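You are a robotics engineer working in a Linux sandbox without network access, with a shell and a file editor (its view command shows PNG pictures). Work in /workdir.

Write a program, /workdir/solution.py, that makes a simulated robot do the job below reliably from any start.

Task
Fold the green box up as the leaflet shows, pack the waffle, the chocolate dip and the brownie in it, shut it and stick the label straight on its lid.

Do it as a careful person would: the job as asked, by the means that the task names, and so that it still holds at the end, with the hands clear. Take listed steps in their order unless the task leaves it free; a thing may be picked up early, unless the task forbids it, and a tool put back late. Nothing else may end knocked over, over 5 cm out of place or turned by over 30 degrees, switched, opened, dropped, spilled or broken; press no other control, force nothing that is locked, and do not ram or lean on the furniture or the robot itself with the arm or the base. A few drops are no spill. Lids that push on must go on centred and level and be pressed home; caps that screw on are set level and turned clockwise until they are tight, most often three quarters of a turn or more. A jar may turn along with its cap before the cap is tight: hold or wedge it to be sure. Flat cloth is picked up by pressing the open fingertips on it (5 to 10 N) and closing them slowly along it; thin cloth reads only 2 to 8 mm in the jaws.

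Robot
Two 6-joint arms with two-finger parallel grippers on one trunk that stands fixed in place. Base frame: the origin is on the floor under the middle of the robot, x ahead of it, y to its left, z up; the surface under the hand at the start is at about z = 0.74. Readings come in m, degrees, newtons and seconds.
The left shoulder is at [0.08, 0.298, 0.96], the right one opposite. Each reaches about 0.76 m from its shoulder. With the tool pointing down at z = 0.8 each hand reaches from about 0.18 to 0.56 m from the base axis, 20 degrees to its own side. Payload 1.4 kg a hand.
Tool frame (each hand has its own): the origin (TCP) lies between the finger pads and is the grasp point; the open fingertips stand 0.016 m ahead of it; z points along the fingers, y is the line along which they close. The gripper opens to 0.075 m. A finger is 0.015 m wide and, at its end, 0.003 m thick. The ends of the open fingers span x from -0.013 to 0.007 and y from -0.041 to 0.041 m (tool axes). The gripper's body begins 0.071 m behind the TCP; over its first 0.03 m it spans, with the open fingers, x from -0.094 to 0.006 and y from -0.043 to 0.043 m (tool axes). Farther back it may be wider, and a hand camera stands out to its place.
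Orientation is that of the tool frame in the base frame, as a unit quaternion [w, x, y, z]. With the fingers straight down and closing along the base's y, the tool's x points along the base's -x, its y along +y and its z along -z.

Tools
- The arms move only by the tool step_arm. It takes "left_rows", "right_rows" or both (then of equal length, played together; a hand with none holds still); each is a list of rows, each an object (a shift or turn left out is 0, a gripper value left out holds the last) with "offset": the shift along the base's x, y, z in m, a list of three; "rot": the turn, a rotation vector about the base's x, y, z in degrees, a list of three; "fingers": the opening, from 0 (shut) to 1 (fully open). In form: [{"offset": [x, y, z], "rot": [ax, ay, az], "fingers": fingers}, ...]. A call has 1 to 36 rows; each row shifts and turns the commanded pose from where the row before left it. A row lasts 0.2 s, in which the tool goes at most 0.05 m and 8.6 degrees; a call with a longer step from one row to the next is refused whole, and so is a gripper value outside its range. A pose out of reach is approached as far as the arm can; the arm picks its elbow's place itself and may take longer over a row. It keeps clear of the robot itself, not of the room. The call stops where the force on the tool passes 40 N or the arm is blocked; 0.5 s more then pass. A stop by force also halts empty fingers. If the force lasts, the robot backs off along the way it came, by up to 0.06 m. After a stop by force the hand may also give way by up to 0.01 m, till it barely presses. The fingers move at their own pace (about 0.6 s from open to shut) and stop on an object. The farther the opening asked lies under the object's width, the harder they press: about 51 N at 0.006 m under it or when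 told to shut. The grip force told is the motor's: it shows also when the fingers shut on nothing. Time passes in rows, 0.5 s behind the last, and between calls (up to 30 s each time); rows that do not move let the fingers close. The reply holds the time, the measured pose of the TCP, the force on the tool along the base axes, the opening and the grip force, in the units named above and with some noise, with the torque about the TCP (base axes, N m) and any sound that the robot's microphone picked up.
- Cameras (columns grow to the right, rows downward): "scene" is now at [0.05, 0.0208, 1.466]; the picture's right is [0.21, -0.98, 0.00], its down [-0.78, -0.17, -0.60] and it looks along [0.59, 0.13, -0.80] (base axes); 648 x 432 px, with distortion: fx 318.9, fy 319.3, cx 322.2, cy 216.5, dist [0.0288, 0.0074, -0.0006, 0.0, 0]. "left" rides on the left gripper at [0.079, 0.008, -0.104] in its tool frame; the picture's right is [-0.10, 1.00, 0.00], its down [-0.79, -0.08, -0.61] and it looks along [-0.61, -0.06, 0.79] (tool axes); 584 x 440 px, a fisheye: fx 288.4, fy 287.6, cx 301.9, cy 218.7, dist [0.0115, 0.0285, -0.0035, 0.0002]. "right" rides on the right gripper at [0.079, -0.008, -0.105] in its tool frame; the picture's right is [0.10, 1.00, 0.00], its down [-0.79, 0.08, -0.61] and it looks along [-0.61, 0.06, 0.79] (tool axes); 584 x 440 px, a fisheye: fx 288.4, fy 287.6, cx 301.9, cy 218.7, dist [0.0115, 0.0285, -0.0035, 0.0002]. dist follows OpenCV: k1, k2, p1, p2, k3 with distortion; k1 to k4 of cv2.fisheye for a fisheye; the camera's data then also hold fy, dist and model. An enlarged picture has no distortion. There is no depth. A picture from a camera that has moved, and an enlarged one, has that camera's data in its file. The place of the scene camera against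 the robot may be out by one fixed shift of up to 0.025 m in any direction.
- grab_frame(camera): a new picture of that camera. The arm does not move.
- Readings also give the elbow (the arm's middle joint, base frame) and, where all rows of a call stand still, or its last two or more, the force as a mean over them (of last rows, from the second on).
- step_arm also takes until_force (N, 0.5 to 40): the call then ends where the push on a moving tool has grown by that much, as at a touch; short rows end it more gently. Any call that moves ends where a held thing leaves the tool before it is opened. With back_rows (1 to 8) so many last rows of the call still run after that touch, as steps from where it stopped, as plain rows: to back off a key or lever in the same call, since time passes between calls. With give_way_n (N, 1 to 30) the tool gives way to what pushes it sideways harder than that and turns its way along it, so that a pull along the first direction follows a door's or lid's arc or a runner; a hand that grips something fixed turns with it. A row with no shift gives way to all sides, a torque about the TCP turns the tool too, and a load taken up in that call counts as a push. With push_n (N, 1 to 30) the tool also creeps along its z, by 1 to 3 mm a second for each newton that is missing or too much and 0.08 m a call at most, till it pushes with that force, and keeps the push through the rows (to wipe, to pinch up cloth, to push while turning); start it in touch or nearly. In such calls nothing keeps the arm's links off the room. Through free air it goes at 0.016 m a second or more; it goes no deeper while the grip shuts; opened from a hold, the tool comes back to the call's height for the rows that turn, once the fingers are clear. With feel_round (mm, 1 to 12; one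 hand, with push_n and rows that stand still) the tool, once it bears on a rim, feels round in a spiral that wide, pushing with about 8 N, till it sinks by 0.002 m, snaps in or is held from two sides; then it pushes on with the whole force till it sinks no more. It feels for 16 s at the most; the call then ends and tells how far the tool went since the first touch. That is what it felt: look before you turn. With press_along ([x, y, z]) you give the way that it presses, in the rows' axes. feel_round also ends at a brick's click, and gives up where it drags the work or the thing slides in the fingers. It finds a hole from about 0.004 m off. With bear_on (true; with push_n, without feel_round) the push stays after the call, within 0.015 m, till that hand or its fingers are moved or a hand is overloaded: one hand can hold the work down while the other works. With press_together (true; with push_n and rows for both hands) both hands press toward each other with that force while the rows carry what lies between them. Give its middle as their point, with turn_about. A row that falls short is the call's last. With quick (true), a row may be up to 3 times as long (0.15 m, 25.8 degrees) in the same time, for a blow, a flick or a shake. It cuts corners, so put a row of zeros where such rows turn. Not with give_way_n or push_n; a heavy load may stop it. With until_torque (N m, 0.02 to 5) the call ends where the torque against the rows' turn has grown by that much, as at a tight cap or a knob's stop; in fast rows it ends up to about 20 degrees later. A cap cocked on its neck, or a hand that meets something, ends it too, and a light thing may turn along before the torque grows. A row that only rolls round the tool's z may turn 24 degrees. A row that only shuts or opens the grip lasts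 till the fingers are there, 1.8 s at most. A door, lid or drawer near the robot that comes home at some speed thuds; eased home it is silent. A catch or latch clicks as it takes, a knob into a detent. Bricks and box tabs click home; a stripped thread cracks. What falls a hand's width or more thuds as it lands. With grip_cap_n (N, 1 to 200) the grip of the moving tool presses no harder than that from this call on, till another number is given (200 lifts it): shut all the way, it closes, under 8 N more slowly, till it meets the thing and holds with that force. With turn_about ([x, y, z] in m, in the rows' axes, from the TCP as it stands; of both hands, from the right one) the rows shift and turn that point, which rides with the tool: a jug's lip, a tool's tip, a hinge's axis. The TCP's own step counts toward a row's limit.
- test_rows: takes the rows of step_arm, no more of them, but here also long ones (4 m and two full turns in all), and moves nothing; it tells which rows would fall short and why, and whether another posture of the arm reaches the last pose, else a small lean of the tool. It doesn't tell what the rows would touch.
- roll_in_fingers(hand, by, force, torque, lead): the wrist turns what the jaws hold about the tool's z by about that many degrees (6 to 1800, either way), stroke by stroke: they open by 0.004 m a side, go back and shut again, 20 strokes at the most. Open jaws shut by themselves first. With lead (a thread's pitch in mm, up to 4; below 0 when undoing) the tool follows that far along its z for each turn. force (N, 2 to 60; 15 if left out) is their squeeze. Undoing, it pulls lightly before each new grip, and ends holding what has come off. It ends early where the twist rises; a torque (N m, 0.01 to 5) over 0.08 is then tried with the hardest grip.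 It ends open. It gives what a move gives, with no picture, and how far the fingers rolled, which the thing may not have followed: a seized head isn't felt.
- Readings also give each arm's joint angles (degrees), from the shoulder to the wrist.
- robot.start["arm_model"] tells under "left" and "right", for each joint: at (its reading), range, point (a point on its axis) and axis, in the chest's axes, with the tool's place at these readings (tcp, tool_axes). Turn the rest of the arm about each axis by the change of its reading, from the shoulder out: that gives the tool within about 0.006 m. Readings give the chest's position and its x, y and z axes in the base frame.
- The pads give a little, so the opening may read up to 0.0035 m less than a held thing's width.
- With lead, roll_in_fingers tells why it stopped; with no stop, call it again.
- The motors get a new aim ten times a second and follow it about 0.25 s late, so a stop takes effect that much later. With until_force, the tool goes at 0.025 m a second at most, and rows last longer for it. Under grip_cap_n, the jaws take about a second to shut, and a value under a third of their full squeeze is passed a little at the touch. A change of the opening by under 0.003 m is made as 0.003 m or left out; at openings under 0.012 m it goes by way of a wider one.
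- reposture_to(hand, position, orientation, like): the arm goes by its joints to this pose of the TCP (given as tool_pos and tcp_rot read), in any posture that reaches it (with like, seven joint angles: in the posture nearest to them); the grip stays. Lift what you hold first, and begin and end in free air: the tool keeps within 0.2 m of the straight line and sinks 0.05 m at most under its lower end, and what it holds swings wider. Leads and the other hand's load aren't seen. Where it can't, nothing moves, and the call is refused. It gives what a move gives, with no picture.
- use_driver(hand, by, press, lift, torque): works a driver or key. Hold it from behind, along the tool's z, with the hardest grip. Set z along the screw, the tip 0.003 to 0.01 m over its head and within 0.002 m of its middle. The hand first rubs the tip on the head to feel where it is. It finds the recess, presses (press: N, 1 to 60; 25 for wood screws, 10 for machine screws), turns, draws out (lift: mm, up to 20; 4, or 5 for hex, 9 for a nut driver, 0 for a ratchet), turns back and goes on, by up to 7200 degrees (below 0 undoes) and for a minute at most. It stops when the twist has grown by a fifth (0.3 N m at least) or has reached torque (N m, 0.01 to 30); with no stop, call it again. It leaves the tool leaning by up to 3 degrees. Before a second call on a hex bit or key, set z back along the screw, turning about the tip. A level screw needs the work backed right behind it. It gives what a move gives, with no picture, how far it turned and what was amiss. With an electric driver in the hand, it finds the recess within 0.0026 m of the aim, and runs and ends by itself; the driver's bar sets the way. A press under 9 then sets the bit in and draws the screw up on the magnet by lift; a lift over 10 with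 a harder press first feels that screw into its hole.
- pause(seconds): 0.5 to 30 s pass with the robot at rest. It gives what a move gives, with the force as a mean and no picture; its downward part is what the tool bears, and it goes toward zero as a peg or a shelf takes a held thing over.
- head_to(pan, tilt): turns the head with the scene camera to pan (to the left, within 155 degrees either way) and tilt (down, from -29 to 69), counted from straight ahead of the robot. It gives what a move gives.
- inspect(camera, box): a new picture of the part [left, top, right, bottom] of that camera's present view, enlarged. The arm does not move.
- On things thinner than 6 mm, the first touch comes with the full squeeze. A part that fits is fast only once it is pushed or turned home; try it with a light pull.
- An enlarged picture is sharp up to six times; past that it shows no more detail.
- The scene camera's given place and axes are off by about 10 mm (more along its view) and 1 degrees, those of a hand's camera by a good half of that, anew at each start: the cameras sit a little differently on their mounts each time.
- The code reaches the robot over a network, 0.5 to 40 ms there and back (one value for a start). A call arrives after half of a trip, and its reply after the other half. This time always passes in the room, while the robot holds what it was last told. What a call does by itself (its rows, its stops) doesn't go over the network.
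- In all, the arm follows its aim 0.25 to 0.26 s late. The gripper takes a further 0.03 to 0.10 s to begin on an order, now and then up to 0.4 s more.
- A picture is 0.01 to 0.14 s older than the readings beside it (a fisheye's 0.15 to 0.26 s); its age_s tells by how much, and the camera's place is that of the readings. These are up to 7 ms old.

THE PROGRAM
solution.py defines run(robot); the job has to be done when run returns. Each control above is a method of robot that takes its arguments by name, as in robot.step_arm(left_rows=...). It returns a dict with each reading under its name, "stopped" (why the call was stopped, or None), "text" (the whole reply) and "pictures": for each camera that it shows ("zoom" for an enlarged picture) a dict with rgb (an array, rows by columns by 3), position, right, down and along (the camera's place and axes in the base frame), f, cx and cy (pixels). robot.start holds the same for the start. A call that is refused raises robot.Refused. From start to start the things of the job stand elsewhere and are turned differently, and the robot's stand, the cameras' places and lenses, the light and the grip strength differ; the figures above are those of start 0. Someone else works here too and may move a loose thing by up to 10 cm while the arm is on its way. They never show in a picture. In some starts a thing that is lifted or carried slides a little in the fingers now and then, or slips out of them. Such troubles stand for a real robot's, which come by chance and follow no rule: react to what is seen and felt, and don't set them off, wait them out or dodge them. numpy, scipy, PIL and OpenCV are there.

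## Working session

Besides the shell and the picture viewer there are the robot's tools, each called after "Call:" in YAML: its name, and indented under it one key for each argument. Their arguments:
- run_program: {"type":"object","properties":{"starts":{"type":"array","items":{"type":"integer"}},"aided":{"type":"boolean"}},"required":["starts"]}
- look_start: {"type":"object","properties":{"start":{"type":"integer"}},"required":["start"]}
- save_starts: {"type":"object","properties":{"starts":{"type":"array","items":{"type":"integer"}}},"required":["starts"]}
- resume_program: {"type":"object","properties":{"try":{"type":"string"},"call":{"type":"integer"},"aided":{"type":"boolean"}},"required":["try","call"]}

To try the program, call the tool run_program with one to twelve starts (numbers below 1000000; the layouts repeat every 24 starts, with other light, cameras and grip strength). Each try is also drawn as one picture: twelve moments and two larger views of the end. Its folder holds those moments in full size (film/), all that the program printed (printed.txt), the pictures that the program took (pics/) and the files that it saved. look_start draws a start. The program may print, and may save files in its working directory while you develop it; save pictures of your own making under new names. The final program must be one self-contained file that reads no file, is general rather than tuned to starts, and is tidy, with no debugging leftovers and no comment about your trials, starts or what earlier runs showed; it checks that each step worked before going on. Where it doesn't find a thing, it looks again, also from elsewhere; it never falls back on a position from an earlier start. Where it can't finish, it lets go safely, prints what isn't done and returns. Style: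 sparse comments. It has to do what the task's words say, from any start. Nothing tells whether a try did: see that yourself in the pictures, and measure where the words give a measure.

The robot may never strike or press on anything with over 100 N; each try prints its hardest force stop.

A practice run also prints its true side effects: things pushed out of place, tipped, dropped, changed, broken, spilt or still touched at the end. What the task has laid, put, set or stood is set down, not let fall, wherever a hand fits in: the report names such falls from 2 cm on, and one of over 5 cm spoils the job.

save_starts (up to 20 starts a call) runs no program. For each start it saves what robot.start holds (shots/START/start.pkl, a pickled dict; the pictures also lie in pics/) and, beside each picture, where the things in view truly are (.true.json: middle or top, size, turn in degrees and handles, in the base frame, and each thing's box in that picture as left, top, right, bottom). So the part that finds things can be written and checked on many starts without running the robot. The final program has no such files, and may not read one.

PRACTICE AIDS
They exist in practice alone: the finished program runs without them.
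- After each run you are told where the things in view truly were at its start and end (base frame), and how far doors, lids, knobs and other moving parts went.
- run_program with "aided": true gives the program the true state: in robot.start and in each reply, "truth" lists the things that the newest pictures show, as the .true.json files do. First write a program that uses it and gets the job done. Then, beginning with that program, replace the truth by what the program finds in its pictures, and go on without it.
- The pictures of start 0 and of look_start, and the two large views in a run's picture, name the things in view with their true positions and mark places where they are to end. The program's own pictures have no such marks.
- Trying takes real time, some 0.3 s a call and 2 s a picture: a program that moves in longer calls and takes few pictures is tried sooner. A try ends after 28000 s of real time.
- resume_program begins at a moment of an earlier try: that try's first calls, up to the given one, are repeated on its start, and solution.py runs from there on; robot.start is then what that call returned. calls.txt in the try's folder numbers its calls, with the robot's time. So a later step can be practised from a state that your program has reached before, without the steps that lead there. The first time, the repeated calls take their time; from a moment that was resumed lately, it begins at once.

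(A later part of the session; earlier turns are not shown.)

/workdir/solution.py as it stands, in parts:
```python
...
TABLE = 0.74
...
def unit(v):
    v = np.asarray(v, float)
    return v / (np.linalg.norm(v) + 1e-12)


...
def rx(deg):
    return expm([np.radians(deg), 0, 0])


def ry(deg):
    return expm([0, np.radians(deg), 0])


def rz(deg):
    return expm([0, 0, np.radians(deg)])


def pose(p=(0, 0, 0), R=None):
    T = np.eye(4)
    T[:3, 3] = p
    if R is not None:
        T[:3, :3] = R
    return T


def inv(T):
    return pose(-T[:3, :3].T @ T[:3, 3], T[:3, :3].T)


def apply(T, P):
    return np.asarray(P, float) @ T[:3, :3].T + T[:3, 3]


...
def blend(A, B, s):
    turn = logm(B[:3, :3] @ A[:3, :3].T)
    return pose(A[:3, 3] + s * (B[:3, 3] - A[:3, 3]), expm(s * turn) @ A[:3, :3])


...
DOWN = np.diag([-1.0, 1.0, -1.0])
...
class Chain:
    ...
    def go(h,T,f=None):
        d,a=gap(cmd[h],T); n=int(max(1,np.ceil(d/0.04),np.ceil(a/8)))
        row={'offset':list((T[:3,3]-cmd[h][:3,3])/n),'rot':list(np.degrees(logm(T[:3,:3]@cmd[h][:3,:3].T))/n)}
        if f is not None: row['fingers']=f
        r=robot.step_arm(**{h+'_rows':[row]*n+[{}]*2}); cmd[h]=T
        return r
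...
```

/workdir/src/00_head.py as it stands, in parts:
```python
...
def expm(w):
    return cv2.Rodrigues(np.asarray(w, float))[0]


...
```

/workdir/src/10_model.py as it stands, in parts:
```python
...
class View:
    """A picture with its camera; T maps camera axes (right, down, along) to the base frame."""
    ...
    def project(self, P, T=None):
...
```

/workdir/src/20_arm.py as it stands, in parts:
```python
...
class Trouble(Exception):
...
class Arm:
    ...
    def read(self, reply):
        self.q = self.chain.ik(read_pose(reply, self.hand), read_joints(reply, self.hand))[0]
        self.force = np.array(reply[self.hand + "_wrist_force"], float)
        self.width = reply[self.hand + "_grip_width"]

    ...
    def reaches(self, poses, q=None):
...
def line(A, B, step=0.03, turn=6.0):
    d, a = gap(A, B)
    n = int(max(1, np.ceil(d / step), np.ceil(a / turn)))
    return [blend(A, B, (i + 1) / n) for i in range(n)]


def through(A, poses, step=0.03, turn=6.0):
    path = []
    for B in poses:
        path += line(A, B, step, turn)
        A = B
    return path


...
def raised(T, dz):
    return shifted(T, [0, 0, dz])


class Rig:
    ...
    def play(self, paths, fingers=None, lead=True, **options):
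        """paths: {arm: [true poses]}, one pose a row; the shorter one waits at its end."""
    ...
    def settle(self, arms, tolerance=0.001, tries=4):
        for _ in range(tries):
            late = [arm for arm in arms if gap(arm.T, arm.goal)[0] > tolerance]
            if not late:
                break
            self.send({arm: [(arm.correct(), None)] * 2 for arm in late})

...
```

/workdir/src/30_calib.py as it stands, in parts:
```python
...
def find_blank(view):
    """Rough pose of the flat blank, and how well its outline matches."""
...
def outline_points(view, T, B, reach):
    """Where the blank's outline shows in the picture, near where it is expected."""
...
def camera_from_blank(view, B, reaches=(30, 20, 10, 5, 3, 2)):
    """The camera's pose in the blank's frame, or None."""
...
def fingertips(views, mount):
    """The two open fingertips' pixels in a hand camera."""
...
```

```bash
cd /workdir; sed -i 's/TIP_SEEN = .*/TIP_SEEN = np.array([[0.0042, -0.0393, 0.016], [0.0042, 0.0393, 0.016]])/' src/30_calib.py
cat > src/50_job.py <<'EOF'
# ---------------------------------------------------------------- the job

TIP = np.array([0.0, 0.0, 0.016])


def tool(tip, along, camera):
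    """Tool pose with the fingertips at tip, the fingers along `along` and the camera's side toward `camera`."""
    z = unit(along)
    x = unit(np.asarray(camera, float) - z * np.dot(camera, z))
    R = np.array([x, np.cross(z, x), z]).T
    return pose(np.asarray(tip, float) - R @ TIP, R)


def mm(*values):
    return np.array(values, float) / 1000


class Cell(Rig):
    """The robot with its cameras."""

    def __init__(self, robot):
        super().__init__(robot)
        self.scene_fix = np.eye(4)
        self.B = None
        self.angles = {}

    def rest_pose(self, arm):
        return pose([0.24, -0.47 * arm.side, 0.99], rz(-25 * arm.side) @ DOWN)

    def park(self, arms=None, fingers=None):
        goals = {}
        for arm in arms or self.arms:
            up = raised(arm.goal, max(0.0, 0.95 - arm.goal[2, 3]))
            goals[arm] = [up, self.rest_pose(arm)]
        self.go(goals, fingers, step=0.045, turn=7.5)

    def scene(self):
        view = View(self.robot.grab_frame(camera="scene")["pictures"]["scene"])
        view.T = self.scene_fix @ view.T
        return view

    def zoom(self, points, margin=12):
        """An enlarged scene picture of these points."""
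        pixels = self.wide.project(points)
        low = np.maximum(pixels.min(0) - margin, 0)
        high = np.minimum(pixels.max(0) + margin, self.wide.size - 1)
        view = View(self.robot.inspect(camera="scene", box=[int(v) for v in (*low, *high)])["pictures"]["zoom"])
        view.T = self.scene_fix @ view.T
        return view

    def hand_view(self, arm):
        view = View(self.robot.grab_frame(camera=arm.hand)["pictures"][arm.hand])
        view.T = arm.T @ arm.mount
        return view

    def sight_poses(self, arm, B):
        """Varied poses from which the hand's camera sees the blank."""
        rng = np.random.default_rng(3)
        middle = apply(B, mm(0, 50, 0))
        poses = []
        for roll in (-75, -50, -25, 0, 0, 25, 50, 75, 95):
            for _ in range(300):
                R = (rx(arm.side * rng.uniform(-5, 50)) @ ry(rng.uniform(-40, 15))
                     @ rz(arm.side * (roll + rng.uniform(-12, 12))) @ DOWN)
                T = pose([rng.uniform(0.28, 0.48), -arm.side * rng.uniform(-0.06, 0.2), rng.uniform(0.865, 0.90)], R)
                eye = T @ arm.mount
                look = eye[:3, 2]
                spot = eye[:3, 3] + look * (TABLE - eye[2, 3]) / min(look[2], -0.01)
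                if (look[2] < -0.55 and eye[2, 3] > 0.9 and np.linalg.norm(spot - middle) < 0.15
                        and arm.reaches(line(poses[-1] if poses else self.rest_pose(arm), T, 0.1, 25)) is not None):
                    poses.append(T)
                    break
        return poses

    def calibrate(self):
        self.robot.head_to(pan=0, tilt=57)
        self.park(fingers=1.0)
        self.scene_fix = np.eye(4)
        self.wide = self.scene()
        given = self.wide.T
        B, match = find_blank(self.wide)
        scene_in_blank = camera_from_blank(self.wide, B)
        if scene_in_blank is None:
            raise Trouble("the flat box was not found")
        sights, tips = {}, {}
        for arm in self.arms:
            sights[arm] = []
            for T in self.sight_poses(arm, B):
                self.play({arm: line(arm.goal, T, 0.045, 7.5) + [T]})
                view = self.hand_view(arm)
                seen = camera_from_blank(view, B)
                if seen is not None:
                    sights[arm].append((arm.q.copy(), arm.way.copy(), seen, view))
            self.park([arm])
            tips[arm] = fingertips([s[3] for s in sights[arm]], arm.mount)
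        self.B, fit = calibrate(self.arms, sights, tips, scene_in_blank, given, B)
        self.scene_fix = self.B @ scene_in_blank @ inv(given)
        self.wide.T = self.scene_fix @ given
        note("calibrated", [len(s) for s in sights.values()], [t is not None for t in tips.values()], np.median(np.abs(fit.fun)))
EOF
cat > exp/dev.py <<'EOF'
import pickle, base64, os, traceback, time, zlib
np.set_printoptions(linewidth=200, suppress=True, precision=1)
LOG = open('log.txt', 'w')
def note(*a):
    print('[%d]' % Dev.n, *[np.round(x, 2) if isinstance(x, (float, np.floating, np.ndarray)) else x for x in a], file=LOG, flush=True)
class Dev:
    n = 0
    moves = []
    truth = {}
    def __init__(self, robot): self.r = robot; self.start = robot.start; self.Refused = robot.Refused
    def __getattr__(self, name):
        def call(**k):
            Dev.n += 1
            r = getattr(self.r, name)(**k)
            if r.get('stopped'): note('STOPPED', r['stopped'])
            extra = [l for l in r['text'].splitlines() if not l.startswith(('t:', 'left_', 'right_', 'chest', 'head pan', 'left joints', 'right joints'))]
            if name == 'step_arm' and extra: note('TEXT', extra)
            if 'truth' in r: Dev.truth = {t['name'].replace('green box ', ''): t for t in r['truth']}
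            return r
        return call
def ckpt(job, name):
    r = job.robot; job.robot = None; job.reply = None
    w = job.wide; keep = {k: w.__dict__.pop(k) for k in ('rgb', 'smooth', 'light', 'green', 'greenness') if k in w.__dict__}
    d = dict(job.__dict__); d['arms'] = [dict(a.__dict__, chain=a.chain.__dict__) for a in job.arms]; d.pop('left'); d.pop('right'); d['wide'] = dict(w.__dict__)
    pickle.dump((Dev.n, d), open('ck_%s.pkl' % name, 'wb')); job.robot = r; w.__dict__.update(keep)
    note('CKPT', name, 'call', Dev.n)
def restore(cls, robot, blob):
    Dev.n, d = pickle.loads(blob)
    job = cls.__new__(cls); job.__dict__.update(d); job.robot = robot
    def mk(c, dd):
        o = c.__new__(c); o.__dict__.update(dd); return o
    job.arms = [mk(Arm, dict(a, chain=mk(Chain, a['chain']))) for a in d['arms']]; job.left, job.right = job.arms; job.wide = mk(View, d['wide'])
    return job
SHORT = {'front wall': 'F', 'back wall': 'B', 'lid': 'lid', 'tuck flap': 'tuck'}
for s_ in ('left', 'right'):
    for a_, b_ in (('front ear', 'fe'), ('back ear', 'be'), ('outer wall', 'o'), ('wall top', 't'), ('inner wall', 'i'), ('lid wing', 'w')): SHORT[s_ + ' ' + a_] = b_ + s_[0].upper()
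def truth_line():
    t = Dev.truth
    if 'green box' not in t: return ''
    b = t['green box']
    return 'box %s %.0f tilt %s | ' % (b['centre'], b['yaw'], b['tilt']) + ' '.join('%s=%.0f' % (SHORT[k], t[k]['now']) for k in SHORT if k in t)
def arm_line(job, arms=None):
    return ' '.join('%s tip %s err %s F %s w%.0f' % (a.hand[0], np.round(apply(inv(job.B) @ a.T, TIP) * 1000, 1), np.round(job.B[:3, :3].T @ (apply(a.T, TIP) - apply(a.goal, TIP)) * 1000, 1), np.round(job.B[:3, :3].T @ a.force), a.width * 1000) for a in arms or job.arms)
SNAPS = []
def snap(job, name, pts=None, cam=None, arms=None):
    if cam: v = job.hand_view(cam)
    else: v = job.zoom(apply(job.B, (np.array([[-200, -130, 0], [200, -130, 0], [-200, 150, 150], [200, 150, 150]]) if pts is None else np.array(pts)) / 1000))
    im = cv2.resize(v.rgb[:, :, ::-1], (648, 436)); im = (255 * (im / 255.) ** 0.7).astype(np.uint8)
    cv2.putText(im, name, (5, 20), 0, 0.7, (0, 255, 255), 2); SNAPS.append(im)
    note(name, truth_line(), arm_line(job, arms))
    return v
def sheet():
    for k in range(0, len(SNAPS), 9):
        ims = SNAPS[k:k + 9]; ims = ims + [np.zeros_like(ims[0])] * (-len(ims) % 3)
        g = np.vstack([np.hstack(ims[i:i + 3]) for i in range(0, len(ims), 3)])
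        cv2.imwrite('sheet%d.jpg' % (k // 9), cv2.resize(g, None, fx=0.8, fy=0.8, interpolation=cv2.INTER_AREA))
def run(robot):
    robot = Dev(robot); cls = globals().get('Job', Cell)
    try:
        job = restore(cls, robot, zlib.decompress(base64.b64decode(CK))) if 'CK' in globals() else cls(robot)
        experiment(job)
    except Exception:
        note(traceback.format_exc())
    sheet(); pickle.dump(Dev.moves, open('moves.pkl', 'wb'))
EOF
cat > build.sh <<'EOF'
#!/bin/bash
# ./build.sh exp/x.py [checkpoint.pkl]
cd /workdir; (for f in src/*.py exp/dev.py $1; do cat $f; echo; echo; done
if [ -n "$2" ]; then python3 -c "
import base64,zlib,pickle,sys
b=open('$2','rb').read(); print('CK=%r'%base64.b64encode(zlib.compress(b)).decode()); print('resume at call',pickle.loads(b)[0],file=sys.stderr)"; fi) > solution.py; python3 -m py_compile solution.py && echo built
EOF
cat > exp/e1.py <<'EOF'
def experiment(j):
    j.calibrate(); ckpt(j,'cal'); L,R=j.arms; B=j.B
    note(B[:3,3]*1000)
    G={a:B@tool(mm(137*a.side,0,20),[-0.35*a.side,0,-1],[a.side,-0.6,0]) for a in j.arms}
    j.go({a:[raised(G[a],0.08),G[a]] for a in j.arms},0.0); note(arm_line(j))
    for k in range(3): j.settle(j.arms,0.0003,1); note(arm_line(j))
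    for z in (10,5,2,0,-2,-5,-10,-15,-20):
        j.go({a:raised(G[a],(z-20)/1000) for a in j.arms},step=0.005); note(z,arm_line(j))
    j.go({a:raised(G[a],(-12-20)/1000) for a in j.arms},step=0.005,lead=False)
    snap(j,'pressed')
    N=pose([0.37,0,B[2,3]],rz(-90))
    j.play({a:[blend(B,N,s)@inv(B)@a.goal for s in np.linspace(0,1,14)[1:]] for a in j.arms})
    j.B=N; snap(j,'slid')
    j.go({a:raised(a.goal,0.06) for a in j.arms}); snap(j,'up')
    ckpt(j,'slid')
EOF
./build.sh exp/e1.py
```

```text
built
```

Call:
run_program:
  starts: [0]
  aided: true

```text
start 0: the program ran to its end; ended at 73 s after 60 calls; force stops 0; side effects: none; picture: runs/006_start0/film.png
truly, at the start (base frame, m): green box middle [0.432, 0.085, 0.741], turned -76.0 degrees; waffle middle [0.457, 0.403, 0.749], turned 129.0 degrees; green box inside top [0.435, 0.086, 0.743], turned -76.0 degrees; chocolate dip middle [0.32, 0.573, 0.748], turned -28.0 degrees; brownie middle [0.336, 0.398, 0.748], turned 170.0 degrees; label middle [0.402, -0.283, 0.815], turned -84.0 degrees; label feeder middle [0.439, -0.279, 0.777], turned -84.0 degrees; green box left inner wall middle [0.379, 0.29, 0.741], turned to 0.0 degrees (shut 90.0, open 0.0); green box left front ear middle [0.309, 0.185, 0.741], turned to -0.0 degrees (shut 90.0, open 0.0); green box left wall top middle [0.388, 0.255, 0.741], turned to 0.0 degrees (shut 90.0, open 0.0); green box left outer wall middle [0.397, 0.219, 0.741], turned to 0.0 degrees (shut 90.0, open 0.0); green box left back ear middle [0.491, 0.233, 0.741], turned to 0.0 degrees (shut 90.0, open 0.0); green box front wall middle [0.339, 0.062, 0.741], turned to 0.0 degrees (shut 90.0, open 0.0); green box right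 inner wall middle [0.485, -0.119, 0.741], turned to 0.0 degrees (shut 90.0, open 0.0); green box back wall middle [0.524, 0.109, 0.741], turned to -0.0 degrees (shut 90.0, open 0.0); green box right front ear middle [0.372, -0.062, 0.741], turned to -0.0 degrees (shut 90.0, open 0.0)
truly, at the end (base frame, m): green box middle [0.407, 0.027, 0.742], turned -84.0 degrees; waffle middle [0.457, 0.403, 0.749], turned 129.0 degrees; green box inside top [0.411, 0.028, 0.743], turned -84.0 degrees; chocolate dip middle [0.32, 0.573, 0.748], turned -28.0 degrees; brownie middle [0.336, 0.398, 0.748], turned 170.0 degrees; label middle [0.402, -0.283, 0.815], turned -84.0 degrees; green box left outer wall middle [0.394, 0.164, 0.742], turned to -0.0 degrees (shut 90.0, open 0.0); green box right wall top middle [0.424, -0.147, 0.742], turned to 0.1 degrees (shut 90.0, open 0.0); green box right outer wall middle [0.421, -0.109, 0.742], turned to -0.0 degrees (shut 90.0, open 0.0); green box right inner wall middle [0.428, -0.183, 0.742], turned to 0.0 degrees (shut 90.0, open 0.0); green box left wall top middle [0.39, 0.201, 0.742], turned to 0.1 degrees (shut 90.0, open 0.0); green box right front ear middle [0.326, -0.109, 0.742], turned to 0.0 degrees (shut 90.0, open 0.0); green box left front ear middle [0.301, 0.145, 0.742], turned to 0.0 degrees (shut 90.0, open 0.0); green box left inner wall middle [0.387, 0.238, 0.742], turned to 0.0 degrees (shut 90.0, open 0.0); green box left back ear middle [0.489, 0.163, 0.742], turned to 0.0 degrees (shut 90.0, open 0.0); label feeder middle [0.439, -0.279, 0.777], turned -84.0 degrees
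truly, parts that move: green box left inner wall turns from 90 (shut) to 0 (open) degrees: 0 at the start, 0 to 0 on the way, 0 at the end; green box left front ear turns from 90 (shut) to 0 (open) degrees: -0 at the start, -0 to -0 on the way, 0 at the end; green box left wall top turns from 90 (shut) to 0 (open) degrees: 0 at the start, 0 to 0.1 on the way, 0.1 at the end; green box left outer wall turns from 90 (shut) to 0 (open) degrees: 0 at the start, 0 to 0 on the way, -0 at the end; green box left back ear turns from 90 (shut) to 0 (open) degrees: 0 at the start, 0 to 0 on the way, 0 at the end; green box front wall turns from 90 (shut) to 0 (open) degrees: 0 at the start, 0 to 0 on the way, 0 at the end; green box right inner wall turns from 90 (shut) to 0 (open) degrees: 0 at the start, 0 to 0 on the way, 0 at the end; green box back wall turns from 90 (shut) to 0 (open) degrees: -0 at the start, -0 to -0 on the way, -0 at the end
```

```bash
cd /workdir; cat > last.sh <<'EOF'
#!/bin/bash
cd /workdir; d=$(ls -td runs/*/ | head -1); echo $d; cut -c1-${1:-260} $d/log.txt; rm -f tmp/sheet*.jpg; cp $d/sheet*.jpg tmp/ 2>/dev/null
EOF
chmod +x last.sh; ./last.sh
```

```text
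runs/006_start0/
[41] calibrated [9, 9] [True, True] 0.71
[41] CKPT cal call 41
[41] [426.9  88.6 741.6]
[42] l tip [-138.    -3.8   17.8] err [-1.  -3.8 -2.2] F [-0. -0.  2.] w0 r tip [137.9  -7.   17.9] err [ 0.9 -7.  -2.1] F [-1. -1.  0.] w0
[43] l tip [-136.1    0.9   18.2] err [ 0.9  0.9 -1.8] F [ 0.  1. -1.] w0 r tip [135.9   2.7  20.9] err [-1.1  2.7  0.9] F [ 0. -5.  1.] w0
[44] l tip [-136.     1.5   19.9] err [ 1.   1.5 -0.1] F [-0. -0. -2.] w0 r tip [137.   -2.7  18.1] err [ 0.  -2.7 -1.9] F [ 1. -2.  1.] w0
[45] l tip [-136.8    0.6   20.7] err [0.2 0.6 0.7] F [ 0.  2. -1.] w0 r tip [136.2   0.4  19.2] err [-0.8  0.4 -0.8] F [ 0. -1. -1.] w0
[46] 10 l tip [-137.2   -0.8   11.2] err [-0.2 -0.8  1.2] F [1. 0. 2.] w0 r tip [137.5  -3.    7.3] err [ 0.5 -3.  -2.7] F [ 1. -2.  1.] w0
[47] 5 l tip [-137.1   -0.6    5.9] err [-0.1 -0.6  0.9] F [0. 1. 2.] w0 r tip [137.   -2.5   2.9] err [-0.  -2.5 -2.1] F [-1. -1.  2.] w0
[48] 2 l tip [-137.4   -1.1    2.6] err [-0.4 -1.1  0.6] F [ 1. -0.  1.] w0 r tip [137.   -1.1   1.9] err [ 0.  -1.1 -0.1] F [0. 0. 2.] w0
[49] 0 l tip [-137.1   -1.4    2.3] err [-0.1 -1.4  2.3] F [-1. -0.  3.] w0 r tip [136.7  -1.5   0.5] err [-0.3 -1.5  0.5] F [-0. -1.  1.] w0
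[50] -2 l tip [-137.5   -1.4    1.8] err [-0.5 -1.4  3.8] F [-1.  0.  4.] w0 r tip [136.6  -1.5   0.3] err [-0.4 -1.5  2.3] F [-0. -1.  2.] w0
[51] -5 l tip [-137.5   -1.4    1.4] err [-0.5 -1.4  6.4] F [-2. -1.  6.] w0 r tip [136.5  -1.5   0.1] err [-0.5 -1.5  5.1] F [1. 1. 3.] w0
[52] -10 l tip [-137.3   -1.5    1. ] err [-0.3 -1.5 11. ] F [-3. -3. 10.] w0 r tip [136.1  -1.4  -0.5] err [-0.9 -1.4  9.5] F [ 0. -1.  4.] w0
[53] -15 l tip [-137.3   -1.4    0.6] err [-0.3 -1.4 15.6] F [-2. -2. 14.] w0 r tip [136.3  -1.3  -0.9] err [-0.7 -1.3 14.1] F [ 1. -2.  8.] w0
[54] -20 l tip [-137.3   -1.3   -0.1] err [-0.3 -1.3 19.9] F [-3. -3. 18.] w0 r tip [136.5  -1.1  -1. ] err [-0.5 -1.1 19. ] F [ 2. -2.  8.] w0
[56] pressed box [0.432, 0.085, 0.741] -76 tilt 0 | feL=0 beL=0 oL=-0 tL=0 iL=0 feR=-0 beR=0 oR=-0 tR=0 iR=0 l tip [-137.3   -1.2    0.7] err [-0.3 -1.2 12.7] F [-3. -2. 15.] w0 r tip [136.3  -1.1  -0.6] err [-0.7 -1.1 11.4] F [ 2. -2. 10.] w0
[58] slid box [0.408, 0.027, 0.741] -84 tilt 0 | feL=0 beL=0 oL=-0 tL=0 iL=0 feR=0 beR=0 oR=-0 tR=0 iR=0 l tip [-153.9   17.     0.5] err [-16.9  17.   12.5] F [-6. -2. 10.] w0 r tip [118.8  28.1   2.8] err [-18.2  28.1  14.8] F [-2.  4.  3.] w0
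[60] up box [0.407, 0.027, 0.742] -84 tilt 0 | feL=0 beL=0 oL=-0 tL=0 iL=0 feR=0 oR=-0 tR=0 iR=0 l tip [-134.9    9.9   51.5] err [2.1 9.9 3.5] F [-0.  1.  0.] w0 r tip [133.3   9.2  51.6] err [-3.7  9.2  3.6] F [ 0.  0. -0.] w0
[60] CKPT slid call 60
```

```bash
cd /workdir; cat >> src/30_calib.py <<'EOF'


def slid(B, x):
    return pose(B[:3, 3] + [x[0], x[1], 0], expm([0, 0, x[2]]) @ B[:3, :3])


def fit_flat(view, B, reaches=(20, 10, 5, 3)):
    """The flat blank's place on the table, refined from its outline; None if it isn't there."""
    for reach in reaches:
        P, seen, n = outline_points(view, view.T, B, reach)
        if len(P) < 60:
            return None
        fit = least_squares(lambda x: np.sum((view.project(apply(slid(B, x), P)) - seen) * n, 1),
                            np.zeros(3), loss="cauchy", f_scale=max(0.5, reach / 5), x_scale=[1, 1, 5])
        B = slid(B, fit.x)
    return B if np.median(np.abs(fit.fun)) < 1.0 else None
EOF
cat > exp/e2.py <<'EOF'
def experiment(j):
    L,R=j.arms
    j.park(); v=j.scene(); j.B=B=fit_flat(v,find_blank(v)[0]); note(B[:3,3]*1000)
    H=B@tool(mm(50,10,20),[-0.35,0,-1],[1,-0.6,0])
    j.go({R:[raised(H,0.1),H]},0.0,tolerance=0.002); j.go({R:raised(H,-0.036)},step=0.01)
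    ckpt(j,'held')
    box=[[-300,-80,0],[-60,-80,0],[-300,80,120],[-60,80,120]]
    for name,al,f in (('ramp35',35,0.5),('ramp55',55,0.0)):
        a=np.radians(al); d=[np.cos(a),0,-np.sin(a)]
        G=lambda u,z: B@tool(mm(u,0,z),d,[0,-1,0])@pose([0,-0.0375*f*np.sign(tool([0,0,0],d,[0,-1,0])[2,1])*-1,0])
        note(name,L.reaches(line(L.goal,G(-260,40))) is not None)
        j.go({L:[raised(G(-260,15),0.08),G(-260,15)]},f,tolerance=0.001); note(arm_line(j,[L]))
        j.go({L:G(-256,-2)},step=0.005); snap(j,name+' down',box,arms=[L])
        for u in (-240,-225):
            j.go({L:G(u,-2)},step=0.004); snap(j,name+' %d'%u,box,arms=[L])
        j.go({L:G(-215,40)},step=0.005); snap(j,name+' up',box,arms=[L])
        j.go({L:G(-290,40)},step=0.02); note(name,'back'); j.scene(); note(truth_line())
    snap(j,'end',box)
EOF
./build.sh exp/e2.py runs/006_start0/ck_slid.pkl
```

```text
builtresume at call 60
```

Call:
resume_program:
  try: "runs/006_start0"
  call: 60
  aided: true

```text
start 0: the program ran to its end; ended at 115 s after 38 calls; force stops 0; side effects: waffle box is still touched; picture: runs/007_start0/film.png
truly, at the start (base frame, m): green box middle [0.432, 0.085, 0.741], turned -76.0 degrees; waffle middle [0.457, 0.403, 0.749], turned 129.0 degrees; green box inside top [0.435, 0.086, 0.743], turned -76.0 degrees; chocolate dip middle [0.32, 0.573, 0.748], turned -28.0 degrees; brownie middle [0.336, 0.398, 0.748], turned 170.0 degrees; label middle [0.402, -0.283, 0.815], turned -84.0 degrees; label feeder middle [0.439, -0.279, 0.777], turned -84.0 degrees; green box left inner wall middle [0.379, 0.29, 0.741], turned to 0.0 degrees (shut 90.0, open 0.0); green box left front ear middle [0.309, 0.185, 0.741], turned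 to -0.0 degrees (shut 90.0, open 0.0); green box left wall top middle [0.388, 0.255, 0.741], turned to 0.0 degrees (shut 90.0, open 0.0); green box left outer wall middle [0.397, 0.219, 0.741], turned to 0.0 degrees (shut 90.0, open 0.0); green box left back ear middle [0.491, 0.233, 0.741], turned to 0.0 degrees (shut 90.0, open 0.0); green box front wall middle [0.339, 0.062, 0.741], turned to 0.0 degrees (shut 90.0, open 0.0); green box right inner wall middle [0.485, -0.119, 0.741], turned to 0.0 degrees (shut 90.0, open 0.0); green box back wall middle [0.524, 0.109, 0.741], turned to -0.0 degrees (shut 90.0, open 0.0); green box right front ear middle [0.372, -0.062, 0.741], turned to -0.0 degrees (shut 90.0, open 0.0)
truly, at the end (base frame, m): green box middle [0.408, 0.027, 0.741], turned -84.0 degrees; waffle middle [0.457, 0.403, 0.749], turned 129.0 degrees; green box inside top [0.412, 0.028, 0.743], turned -84.0 degrees; chocolate dip middle [0.32, 0.573, 0.748], turned -28.0 degrees; brownie middle [0.336, 0.398, 0.748], turned 170.0 degrees; label middle [0.402, -0.283, 0.815], turned -84.0 degrees; green box right outer wall middle [0.421, -0.109, 0.741], turned to -0.0 degrees (shut 90.0, open 0.0); green box back wall middle [0.503, 0.037, 0.741], turned to 0.0 degrees (shut 90.0, open 0.0); green box left inner wall middle [0.387, 0.238, 0.742], turned to 0.0 degrees (shut 90.0, open 0.0); green box right back ear middle [0.514, -0.09, 0.742], turned to 0.0 degrees (shut 90.0, open 0.0); green box right wall top middle [0.425, -0.147, 0.742], turned to 0.1 degrees (shut 90.0, open 0.0); green box front wall middle [0.313, 0.018, 0.742], turned to 0.0 degrees (shut 90.0, open 0.0); green box right front ear middle [0.326, -0.109, 0.742], turned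 to 0.0 degrees (shut 90.0, open 0.0); green box left wall top middle [0.39, 0.201, 0.741], turned to -0.0 degrees (shut 90.0, open 0.0); green box right inner wall middle [0.428, -0.183, 0.742], turned to 0.0 degrees (shut 90.0, open 0.0); green box left outer wall middle [0.394, 0.164, 0.741], turned to -0.0 degrees (shut 90.0, open 0.0)
truly, parts that move: green box left inner wall turns from 90 (shut) to 0 (open) degrees: 0 at the start, 0 to 0 on the way, 0 at the end; green box left front ear turns from 90 (shut) to 0 (open) degrees: -0 at the start, -0 to -0 on the way, 0 at the end; green box left wall top turns from 90 (shut) to 0 (open) degrees: 0 at the start, 0 to 0.1 on the way, -0 at the end; green box left outer wall turns from 90 (shut) to 0 (open) degrees: 0 at the start, 0 to 0 on the way, -0 at the end; green box left back ear turns from 90 (shut) to 0 (open) degrees: 0 at the start, 0 to 0 on the way, 0 at the end; green box front wall turns from 90 (shut) to 0 (open) degrees: 0 at the start, 0 to 0 on the way, 0 at the end; green box right inner wall turns from 90 (shut) to 0 (open) degrees: 0 at the start, 0 to 0 on the way, 0 at the end; green box back wall turns from 90 (shut) to 0 (open) degrees: -0 at the start, -0 to -0 on the way, 0 at the end
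```

```bash
cd /workdir; ./last.sh
```

```text
runs/007_start0/
[62] [403.   31.1 741.6]
[68] CKPT held call 68
[68] ramp35 True
[73] l tip [-248.8   -2.3   29.8] err [ 0.5 -2.3 -0.5] F [-2.  4. -2.] w38
[75] ramp35 down box [0.407, 0.027, 0.741] -84 tilt 0 | F=0 B=-0 oL=-0 tL=0 iL=-0 feR=0 beR=0 oR=-0 tR=0 iR=0 l tip [-246.1   -1.3   15.6] err [-0.8 -1.3  2.3] F [-1. -1.  2.] w38
[77] ramp35 -240 box [0.407, 0.027, 0.741] -84 tilt 0 | F=0 B=-0 beL=0 oL=-0 tL=0 iL=-0 feR=0 beR=0 oR=-0 tR=0 l tip [-235.9    0.5   16. ] err [-6.6  0.5  2.6] F [-5.  2.  0.] w38
[79] ramp35 -225 box [0.408, 0.027, 0.741] -84 tilt 0 | F=0 B=-0 beL=0 oL=0 tL=0 iL=-0 feR=0 beR=0 oR=0 tR=0 l tip [-231.     6.1   15.8] err [-16.8   6.1   2.4] F [-10.   2.   2.] w38
[81] ramp35 up box [0.408, 0.027, 0.741] -84 tilt 0 | F=0 B=-0 beL=0 oL=-0 tL=0 iL=0 feR=0 beR=0 oR=0 tR=0 l tip [-205.7   -1.6   51.5] err [-1.5 -1.6 -3.8] F [-2.  2. -2.] w38
[82] ramp35 back
[83] box [0.408, 0.027, 0.741] -84 tilt 0 | F=0 B=-0 oL=-0 tL=0 iL=0 feR=0 beR=0 oR=-0 tR=0 iR=0
[83] ramp55 True
[87] l tip [-260.2    0.3   15.1] err [-0.2  0.3  0.1] F [ 1. -2.  1.] w0
[89] ramp55 down box [0.408, 0.027, 0.741] -84 tilt 0 | F=0 B=-0 oL=-0 tL=0 iL=0 feR=0 beR=0 oR=-0 tR=0 iR=0 l tip [-257.1   -3.5   -1. ] err [-1.1 -3.5  1. ] F [-3.  0.  4.] w0
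[91] ramp55 -240 box [0.408, 0.027, 0.741] -84 tilt 0 | F=0 B=0 beL=0 oL=-0 tL=0 iL=0 feR=0 beR=0 oR=-0 tR=0 l tip [-245.8   -0.8   -1.2] err [-5.8 -0.8  0.8] F [-4.  2.  0.] w0
[93] ramp55 -225 box [0.408, 0.027, 0.741] -84 tilt 0 | F=0 B=0 beL=0 oL=-0 tL=0 iL=0 feR=0 beR=0 oR=-0 tR=0 l tip [-244.5   -0.3   -1.5] err [-19.5  -0.3   0.5] F [-10.   2.   2.] w0
[95] ramp55 up box [0.408, 0.027, 0.741] -84 tilt 0 | F=0 B=0 beL=0 oL=-0 tL=-0 iL=0 feR=0 beR=0 oR=0 tR=0 l tip [-216.5    0.3   38.1] err [-1.5  0.3 -1.9] F [-1. -1. -2.] w0
[96] ramp55 back
[97] box [0.408, 0.027, 0.741] -84 tilt 0 | F=0 B=0 oL=-0 tL=-0 iL=0 feR=0 beR=0 oR=-0 tR=0 iR=0
[98] end box [0.408, 0.027, 0.741] -84 tilt 0 | F=0 B=0 oL=-0 tL=-0 iL=0 feR=0 beR=0 oR=-0 tR=0 iR=0 l tip [-290.8    2.9   40.2] err [-0.8  2.9  0.2] F [-0. -3.  1.] w0 r tip [49.6  7.   0.1] err [-0.4 -3.  16.1] F [ 2. -1. 10.] w0
```

View /workdir/tmp/sheet0.jpg

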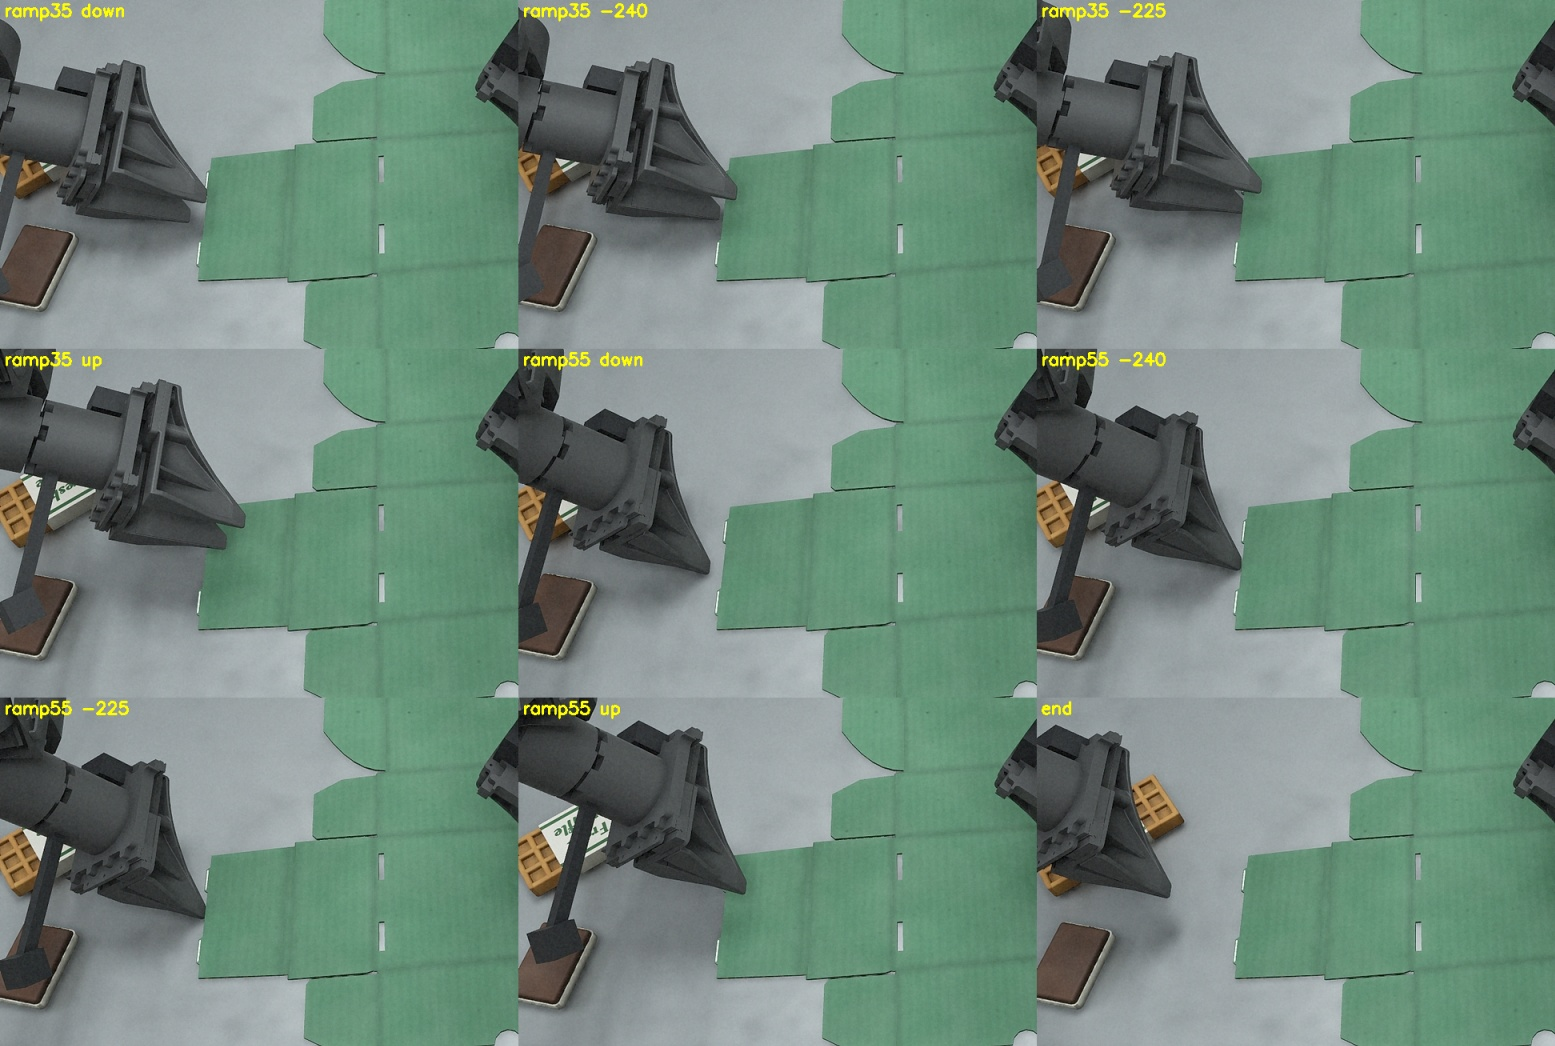

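```bash
cd /workdir; cat > exp/e3.py <<'EOF'
def experiment(j):
    L,R=j.arms; B=j.B
    box=[[-300,-80,0],[-60,-80,0],[-300,80,120],[-60,80,120]]
    for name,al,f,cam,off in (('in4',86,1.0,[0,-1,0],0),('in12',78,1.0,[0,-1,0],0),('in20',70,1.0,[0,-1,0],0),('out12',78,0.0,[0,-1,0],3),('edge',88,0.0,[1,0,0],4),('edgeB',92,0.0,[1,0,0],4)):
        a=np.radians(al); d=[np.cos(a),0,-np.sin(a)]
        G=lambda u,z: B@tool(mm(u-off,0,z),d,cam)@pose([0,0.0375*f*np.sign(tool([0,0,0],d,cam)[2,1]),0])
        if L.reaches(line(L.goal,G(-260,40))) is None: note(name,'unreachable'); continue
        j.go({L:[raised(G(-252,10),0.05),G(-252,10)]},f,tolerance=0.0015)
        j.play({L:through(L.goal,[G(-250,-4),G(-228,-4)],0.004)}); note(arm_line(j,[L]))
        j.go({L:G(-228,22)},step=0.003); snap(j,name+' up',box,arms=[L])
        j.go({L:[G(-270,22),G(-270,50)]},step=0.02); j.scene(); note(truth_line())
        if Dev.truth['left inner wall']['now']+Dev.truth['left outer wall']['now']+Dev.truth['left wall top']['now']>2:
            P=B@tool(mm(-235,0,60),[0.1,0,-1],[0,-1,0]); j.go({L:[raised(P,0.03),P]},0.0); j.go({L:[raised(P,-0.065),P]},step=0.01)
EOF
./build.sh exp/e3.py runs/007_start0/ck_held.pkl
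```

```text
builtresume at call 68
```

Call:
resume_program:
  try: "runs/007_start0"
  call: 68
  aided: true

```text
start 0: the program ran to its end; ended at 165 s after 56 calls; force stops 0; side effects: waffle box is still touched; picture: runs/008_start0/film.png
truly, at the start (base frame, m): green box middle [0.432, 0.085, 0.741], turned -76.0 degrees; waffle middle [0.457, 0.403, 0.749], turned 129.0 degrees; green box inside top [0.435, 0.086, 0.743], turned -76.0 degrees; chocolate dip middle [0.32, 0.573, 0.748], turned -28.0 degrees; brownie middle [0.336, 0.398, 0.748], turned 170.0 degrees; label middle [0.402, -0.283, 0.815], turned -84.0 degrees; label feeder middle [0.439, -0.279, 0.777], turned -84.0 degrees; green box left inner wall middle [0.379, 0.29, 0.741], turned to 0.0 degrees (shut 90.0, open 0.0); green box left front ear middle [0.309, 0.185, 0.741], turned to -0.0 degrees (shut 90.0, open 0.0); green box left wall top middle [0.388, 0.255, 0.741], turned to 0.0 degrees (shut 90.0, open 0.0); green box left outer wall middle [0.397, 0.219, 0.741], turned to 0.0 degrees (shut 90.0, open 0.0); green box left back ear middle [0.491, 0.233, 0.741], turned to 0.0 degrees (shut 90.0, open 0.0); green box front wall middle [0.339, 0.062, 0.741], turned to 0.0 degrees (shut 90.0, open 0.0); green box right inner wall middle [0.485, -0.119, 0.741], turned to 0.0 degrees (shut 90.0, open 0.0); green box back wall middle [0.524, 0.109, 0.741], turned to -0.0 degrees (shut 90.0, open 0.0); green box right front ear middle [0.372, -0.062, 0.741], turned to -0.0 degrees (shut 90.0, open 0.0)
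truly, at the end (base frame, m): green box middle [0.408, 0.027, 0.741], turned -84.0 degrees; waffle middle [0.457, 0.403, 0.749], turned 129.0 degrees; green box inside top [0.412, 0.028, 0.743], turned -84.0 degrees; chocolate dip middle [0.32, 0.573, 0.748], turned -28.0 degrees; brownie middle [0.336, 0.398, 0.748], turned 170.0 degrees; green box right outer wall middle [0.421, -0.109, 0.741], turned to 0.0 degrees (shut 90.0, open 0.0); green box left inner wall middle [0.387, 0.238, 0.743], turned to 1.1 degrees (shut 90.0, open 0.0); green box back wall middle [0.503, 0.037, 0.742], turned to 0.0 degrees (shut 90.0, open 0.0); green box right back ear middle [0.514, -0.09, 0.742], turned to 0.0 degrees (shut 90.0, open 0.0); green box right wall top middle [0.425, -0.147, 0.742], turned to 0.0 degrees (shut 90.0, open 0.0); green box left wall top middle [0.391, 0.201, 0.742], turned to 0.9 degrees (shut 90.0, open 0.0); green box front wall middle [0.313, 0.018, 0.742], turned to 0.0 degrees (shut 90.0, open 0.0); green box right front ear middle [0.327, -0.109, 0.742], turned to 0.0 degrees (shut 90.0, open 0.0); green box left outer wall middle [0.394, 0.164, 0.741], turned to -0.0 degrees (shut 90.0, open 0.0); green box right inner wall middle [0.428, -0.183, 0.742], turned to -0.0 degrees (shut 90.0, open 0.0); green box lid middle [0.596, 0.046, 0.742], turned to -0.0 degrees (shut 90.0, open 0.0)
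truly, parts that move: green box left inner wall turns from 90 (shut) to 0 (open) degrees: 0 at the start, 0 to 2.9 on the way, 1.1 at the end; green box left front ear turns from 90 (shut) to 0 (open) degrees: -0 at the start, -0 to -0 on the way, 0 at the end; green box left wall top turns from 90 (shut) to 0 (open) degrees: 0 at the start, -0.1 to 3.3 on the way, 0.9 at the end; green box left outer wall turns from 90 (shut) to 0 (open) degrees: 0 at the start, 0 to 6.1 on the way, -0 at the end; green box left back ear turns from 90 (shut) to 0 (open) degrees: 0 at the start, 0 to 0 on the way, 0 at the end; green box front wall turns from 90 (shut) to 0 (open) degrees: 0 at the start, 0 to 0 on the way, 0 at the end; green box right inner wall turns from 90 (shut) to 0 (open) degrees: 0 at the start, 0 to 0 on the way, -0 at the end; green box back wall turns from 90 (shut) to 0 (open) degrees: -0 at the start, -0 to -0 on the way, 0 at the end
```

```bash
cd /workdir; ./last.sh
```

```text
runs/008_start0/
[72] l tip [-205.4    0.6   -1.1] err [-14.9   0.6   0.3] F [-4. -3.  1.] w74
[74] in4 up box [0.407, 0.027, 0.741] -84 tilt 0 | F=0 B=-0 feL=0 beL=0 oL=6 tL=3 iL=3 beR=0 oR=-0 tR=0 l tip [-203.9    0.7   20.1] err [-13.3   0.7  -4.6] F [-1.  1. -3.] w74
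[76] box [0.408, 0.027, 0.741] -84 tilt 0 | F=0 B=0 beL=0 oL=0 tL=1 iL=1 feR=0 beR=0 oR=0 tR=0
[81] l tip [-205.8    1.2    4. ] err [-14.5   1.2   0.2] F [-5. -4.  3.] w75
[83] in12 up box [0.408, 0.027, 0.741] -84 tilt 0 | F=0 B=0 beL=0 oL=6 tL=3 iL=3 feR=0 beR=0 oR=0 tR=0 l tip [-203.9    1.7   25.1] err [-12.6   1.7  -4.7] F [-2. -0. -3.] w74
[85] box [0.408, 0.027, 0.741] -84 tilt 0 | F=0 B=0 oL=0 tL=1 iL=1 feR=0 beR=0 oR=0 tR=0 iR=0
[90] l tip [-213.2    0.4    8.8] err [-20.5   0.4  -0. ] F [-5. -3.  5.] w75
[92] in20 up box [0.408, 0.027, 0.741] -84 tilt 0 | F=0 B=-0 beL=0 oL=6 tL=3 iL=3 feR=0 beR=0 oR=0 tR=0 l tip [-205.7    1.3   29.3] err [-13.    1.3  -5.5] F [-1. -0. -3.] w74
[94] box [0.408, 0.027, 0.741] -84 tilt 0 | F=0 B=0 oL=0 tL=1 iL=1 feR=0 beR=0 oR=0 tR=0 iR=0
[99] l tip [-250.9   -0.2   -2. ] err [-19.9  -0.2   2. ] F [-6. -2.  7.] w0
[101] out12 up box [0.408, 0.027, 0.741] -84 tilt 0 | F=0 B=0 beL=0 oL=6 tL=3 iL=3 feR=0 beR=0 oR=0 tR=0 l tip [-242.9   -0.4   19.2] err [-11.9  -0.4  -2.8] F [-2. -1. -2.] w0
[103] box [0.408, 0.027, 0.741] -84 tilt 0 | F=0 B=0 oL=-0 tL=1 iL=1 feR=0 beR=0 oR=0 tR=0 iR=0
[108] l tip [-252.5   -4.8   -2.4] err [-20.5  -4.8   1.6] F [-9. -2. 11.] w0
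[110] edge up box [0.408, 0.027, 0.741] -84 tilt 0 | F=0 B=0 beL=0 oL=-0 tL=1 iL=1 feR=0 beR=0 oR=0 tR=0 l tip [-233.1   -0.5   20.6] err [-1.1 -0.5 -1.4] F [-0.  0. -2.] w0
[112] box [0.408, 0.027, 0.741] -84 tilt 0 | F=0 B=0 oL=-0 tL=1 iL=1 feR=0 beR=0 oR=0 tR=0 iR=0
[120] l tip [-254.6   -1.8   -1.4] err [-22.6  -1.8   2.6] F [-7. -3.  7.] w0
[122] edgeB up box [0.408, 0.027, 0.741] -84 tilt 0 | F=0 B=0 beL=0 oL=-0 tL=1 iL=1 feR=0 beR=0 oR=0 tR=0 l tip [-236.3    1.8   20.8] err [-4.3  1.8 -1.2] F [-0. -0. -2.] w0
[124] box [0.408, 0.027, 0.741] -84 tilt 0 | F=0 B=0 oL=-0 tL=1 iL=1 feR=0 beR=0 oR=0 tR=0 iR=-0
```

View /workdir/tmp/sheet0.jpg

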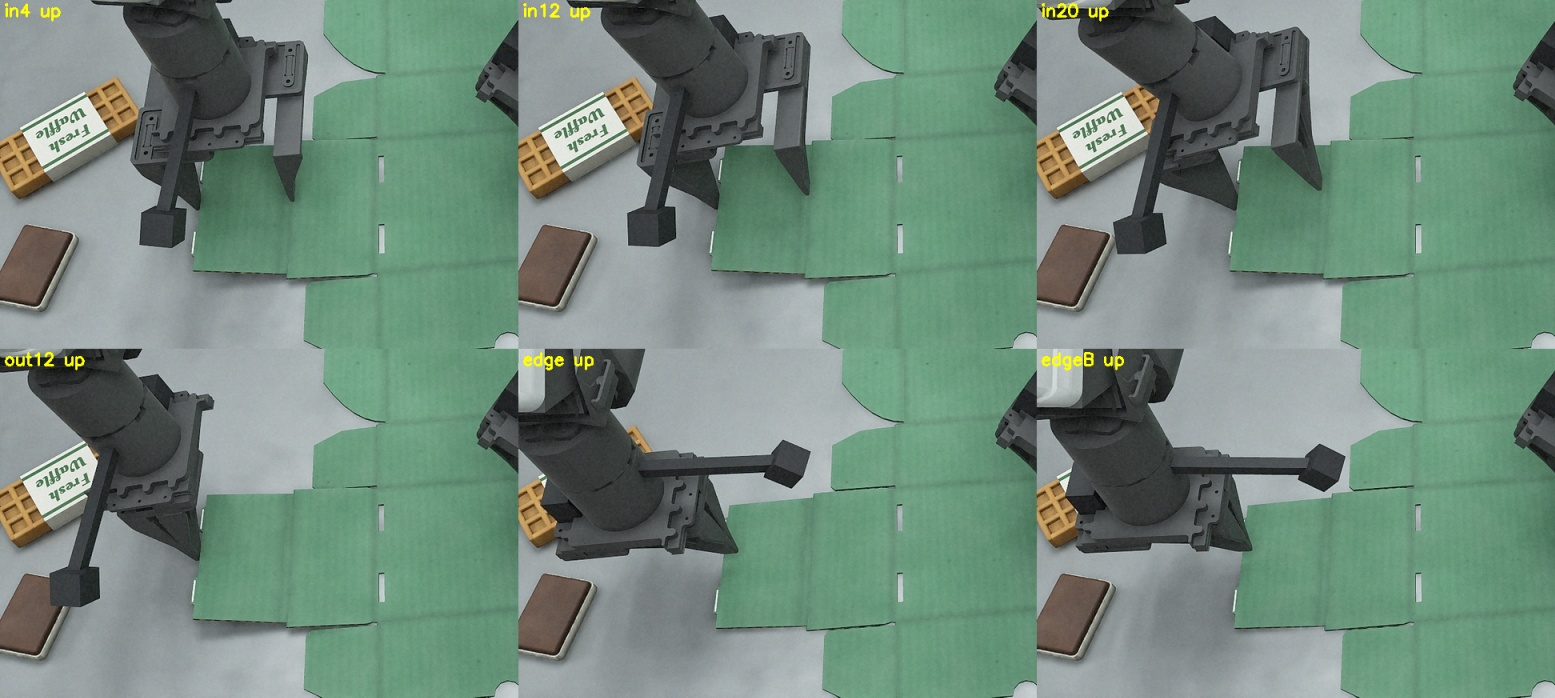

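```bash
cd /workdir; cat > exp/e4.py <<'EOF'
def experiment(j):
    L,R=j.arms; B=j.B
    box=[[-170,-160,0],[170,-160,0],[-170,60,120],[170,60,120]]
    j.go({R:raised(R.goal,0.04)})
    H=B@tool(mm(118,20,20),[-0.6,0,-1],[0,-1,0])
    j.go({R:[H]},0.0,tolerance=0.002); j.go({R:raised(H,-0.036)},step=0.01)
    def G(v,z,t=14): return B@tool(mm(-45,v,z),[0,np.sin(np.radians(t)),-np.cos(np.radians(t))],[-1,0,0])
    def A(a,r,t=14,off=3): a=np.radians(a); return G(-61.6-r*np.cos(a)-off*np.sin(a)-(3 if a<0.8 else 0),r*np.sin(a)-off*np.cos(a)*(a>1),t)
    j.go({L:[G(-141,70),G(-141,10)]},0.0,tolerance=0.0015)
    j.play({L:through(L.goal,[G(-139,-4),G(-119,-4)],0.004)}); note(arm_line(j,[L]))
    j.go({L:[A(15,56),A(30,56),A(45,54)]},step=0.004); snap(j,'45',box,arms=[L])
    j.go({L:[A(60,50),A(75,48),A(90,48)]},step=0.005); snap(j,'90',box,arms=[L])
    j.go({L:[G(-150,48)]},step=0.01); snap(j,'rel',box,arms=[L]); j.robot.pause(seconds=10); j.scene(); note(truth_line())
    for amax in (110,130,150,170):
        j.go({L:[G(-140,10)]+[A(a,48) for a in range(45,amax,10)]+[A(amax,48)]},step=0.012); snap(j,str(amax),box,arms=[L])
        j.go({L:[A(a,50) for a in range(amax,80,-15)]+[G(-140,48)]},step=0.012); j.scene(); note('rel',truth_line()); j.robot.pause(seconds=10); j.scene(); note('10s',truth_line())
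    snap(j,'end',box,arms=[L])
    j.robot.pause(seconds=30); j.robot.pause(seconds=30); j.scene(); note('70s',truth_line())
EOF
./build.sh exp/e4.py runs/007_start0/ck_held.pkl
```

```text
builtresume at call 68
```

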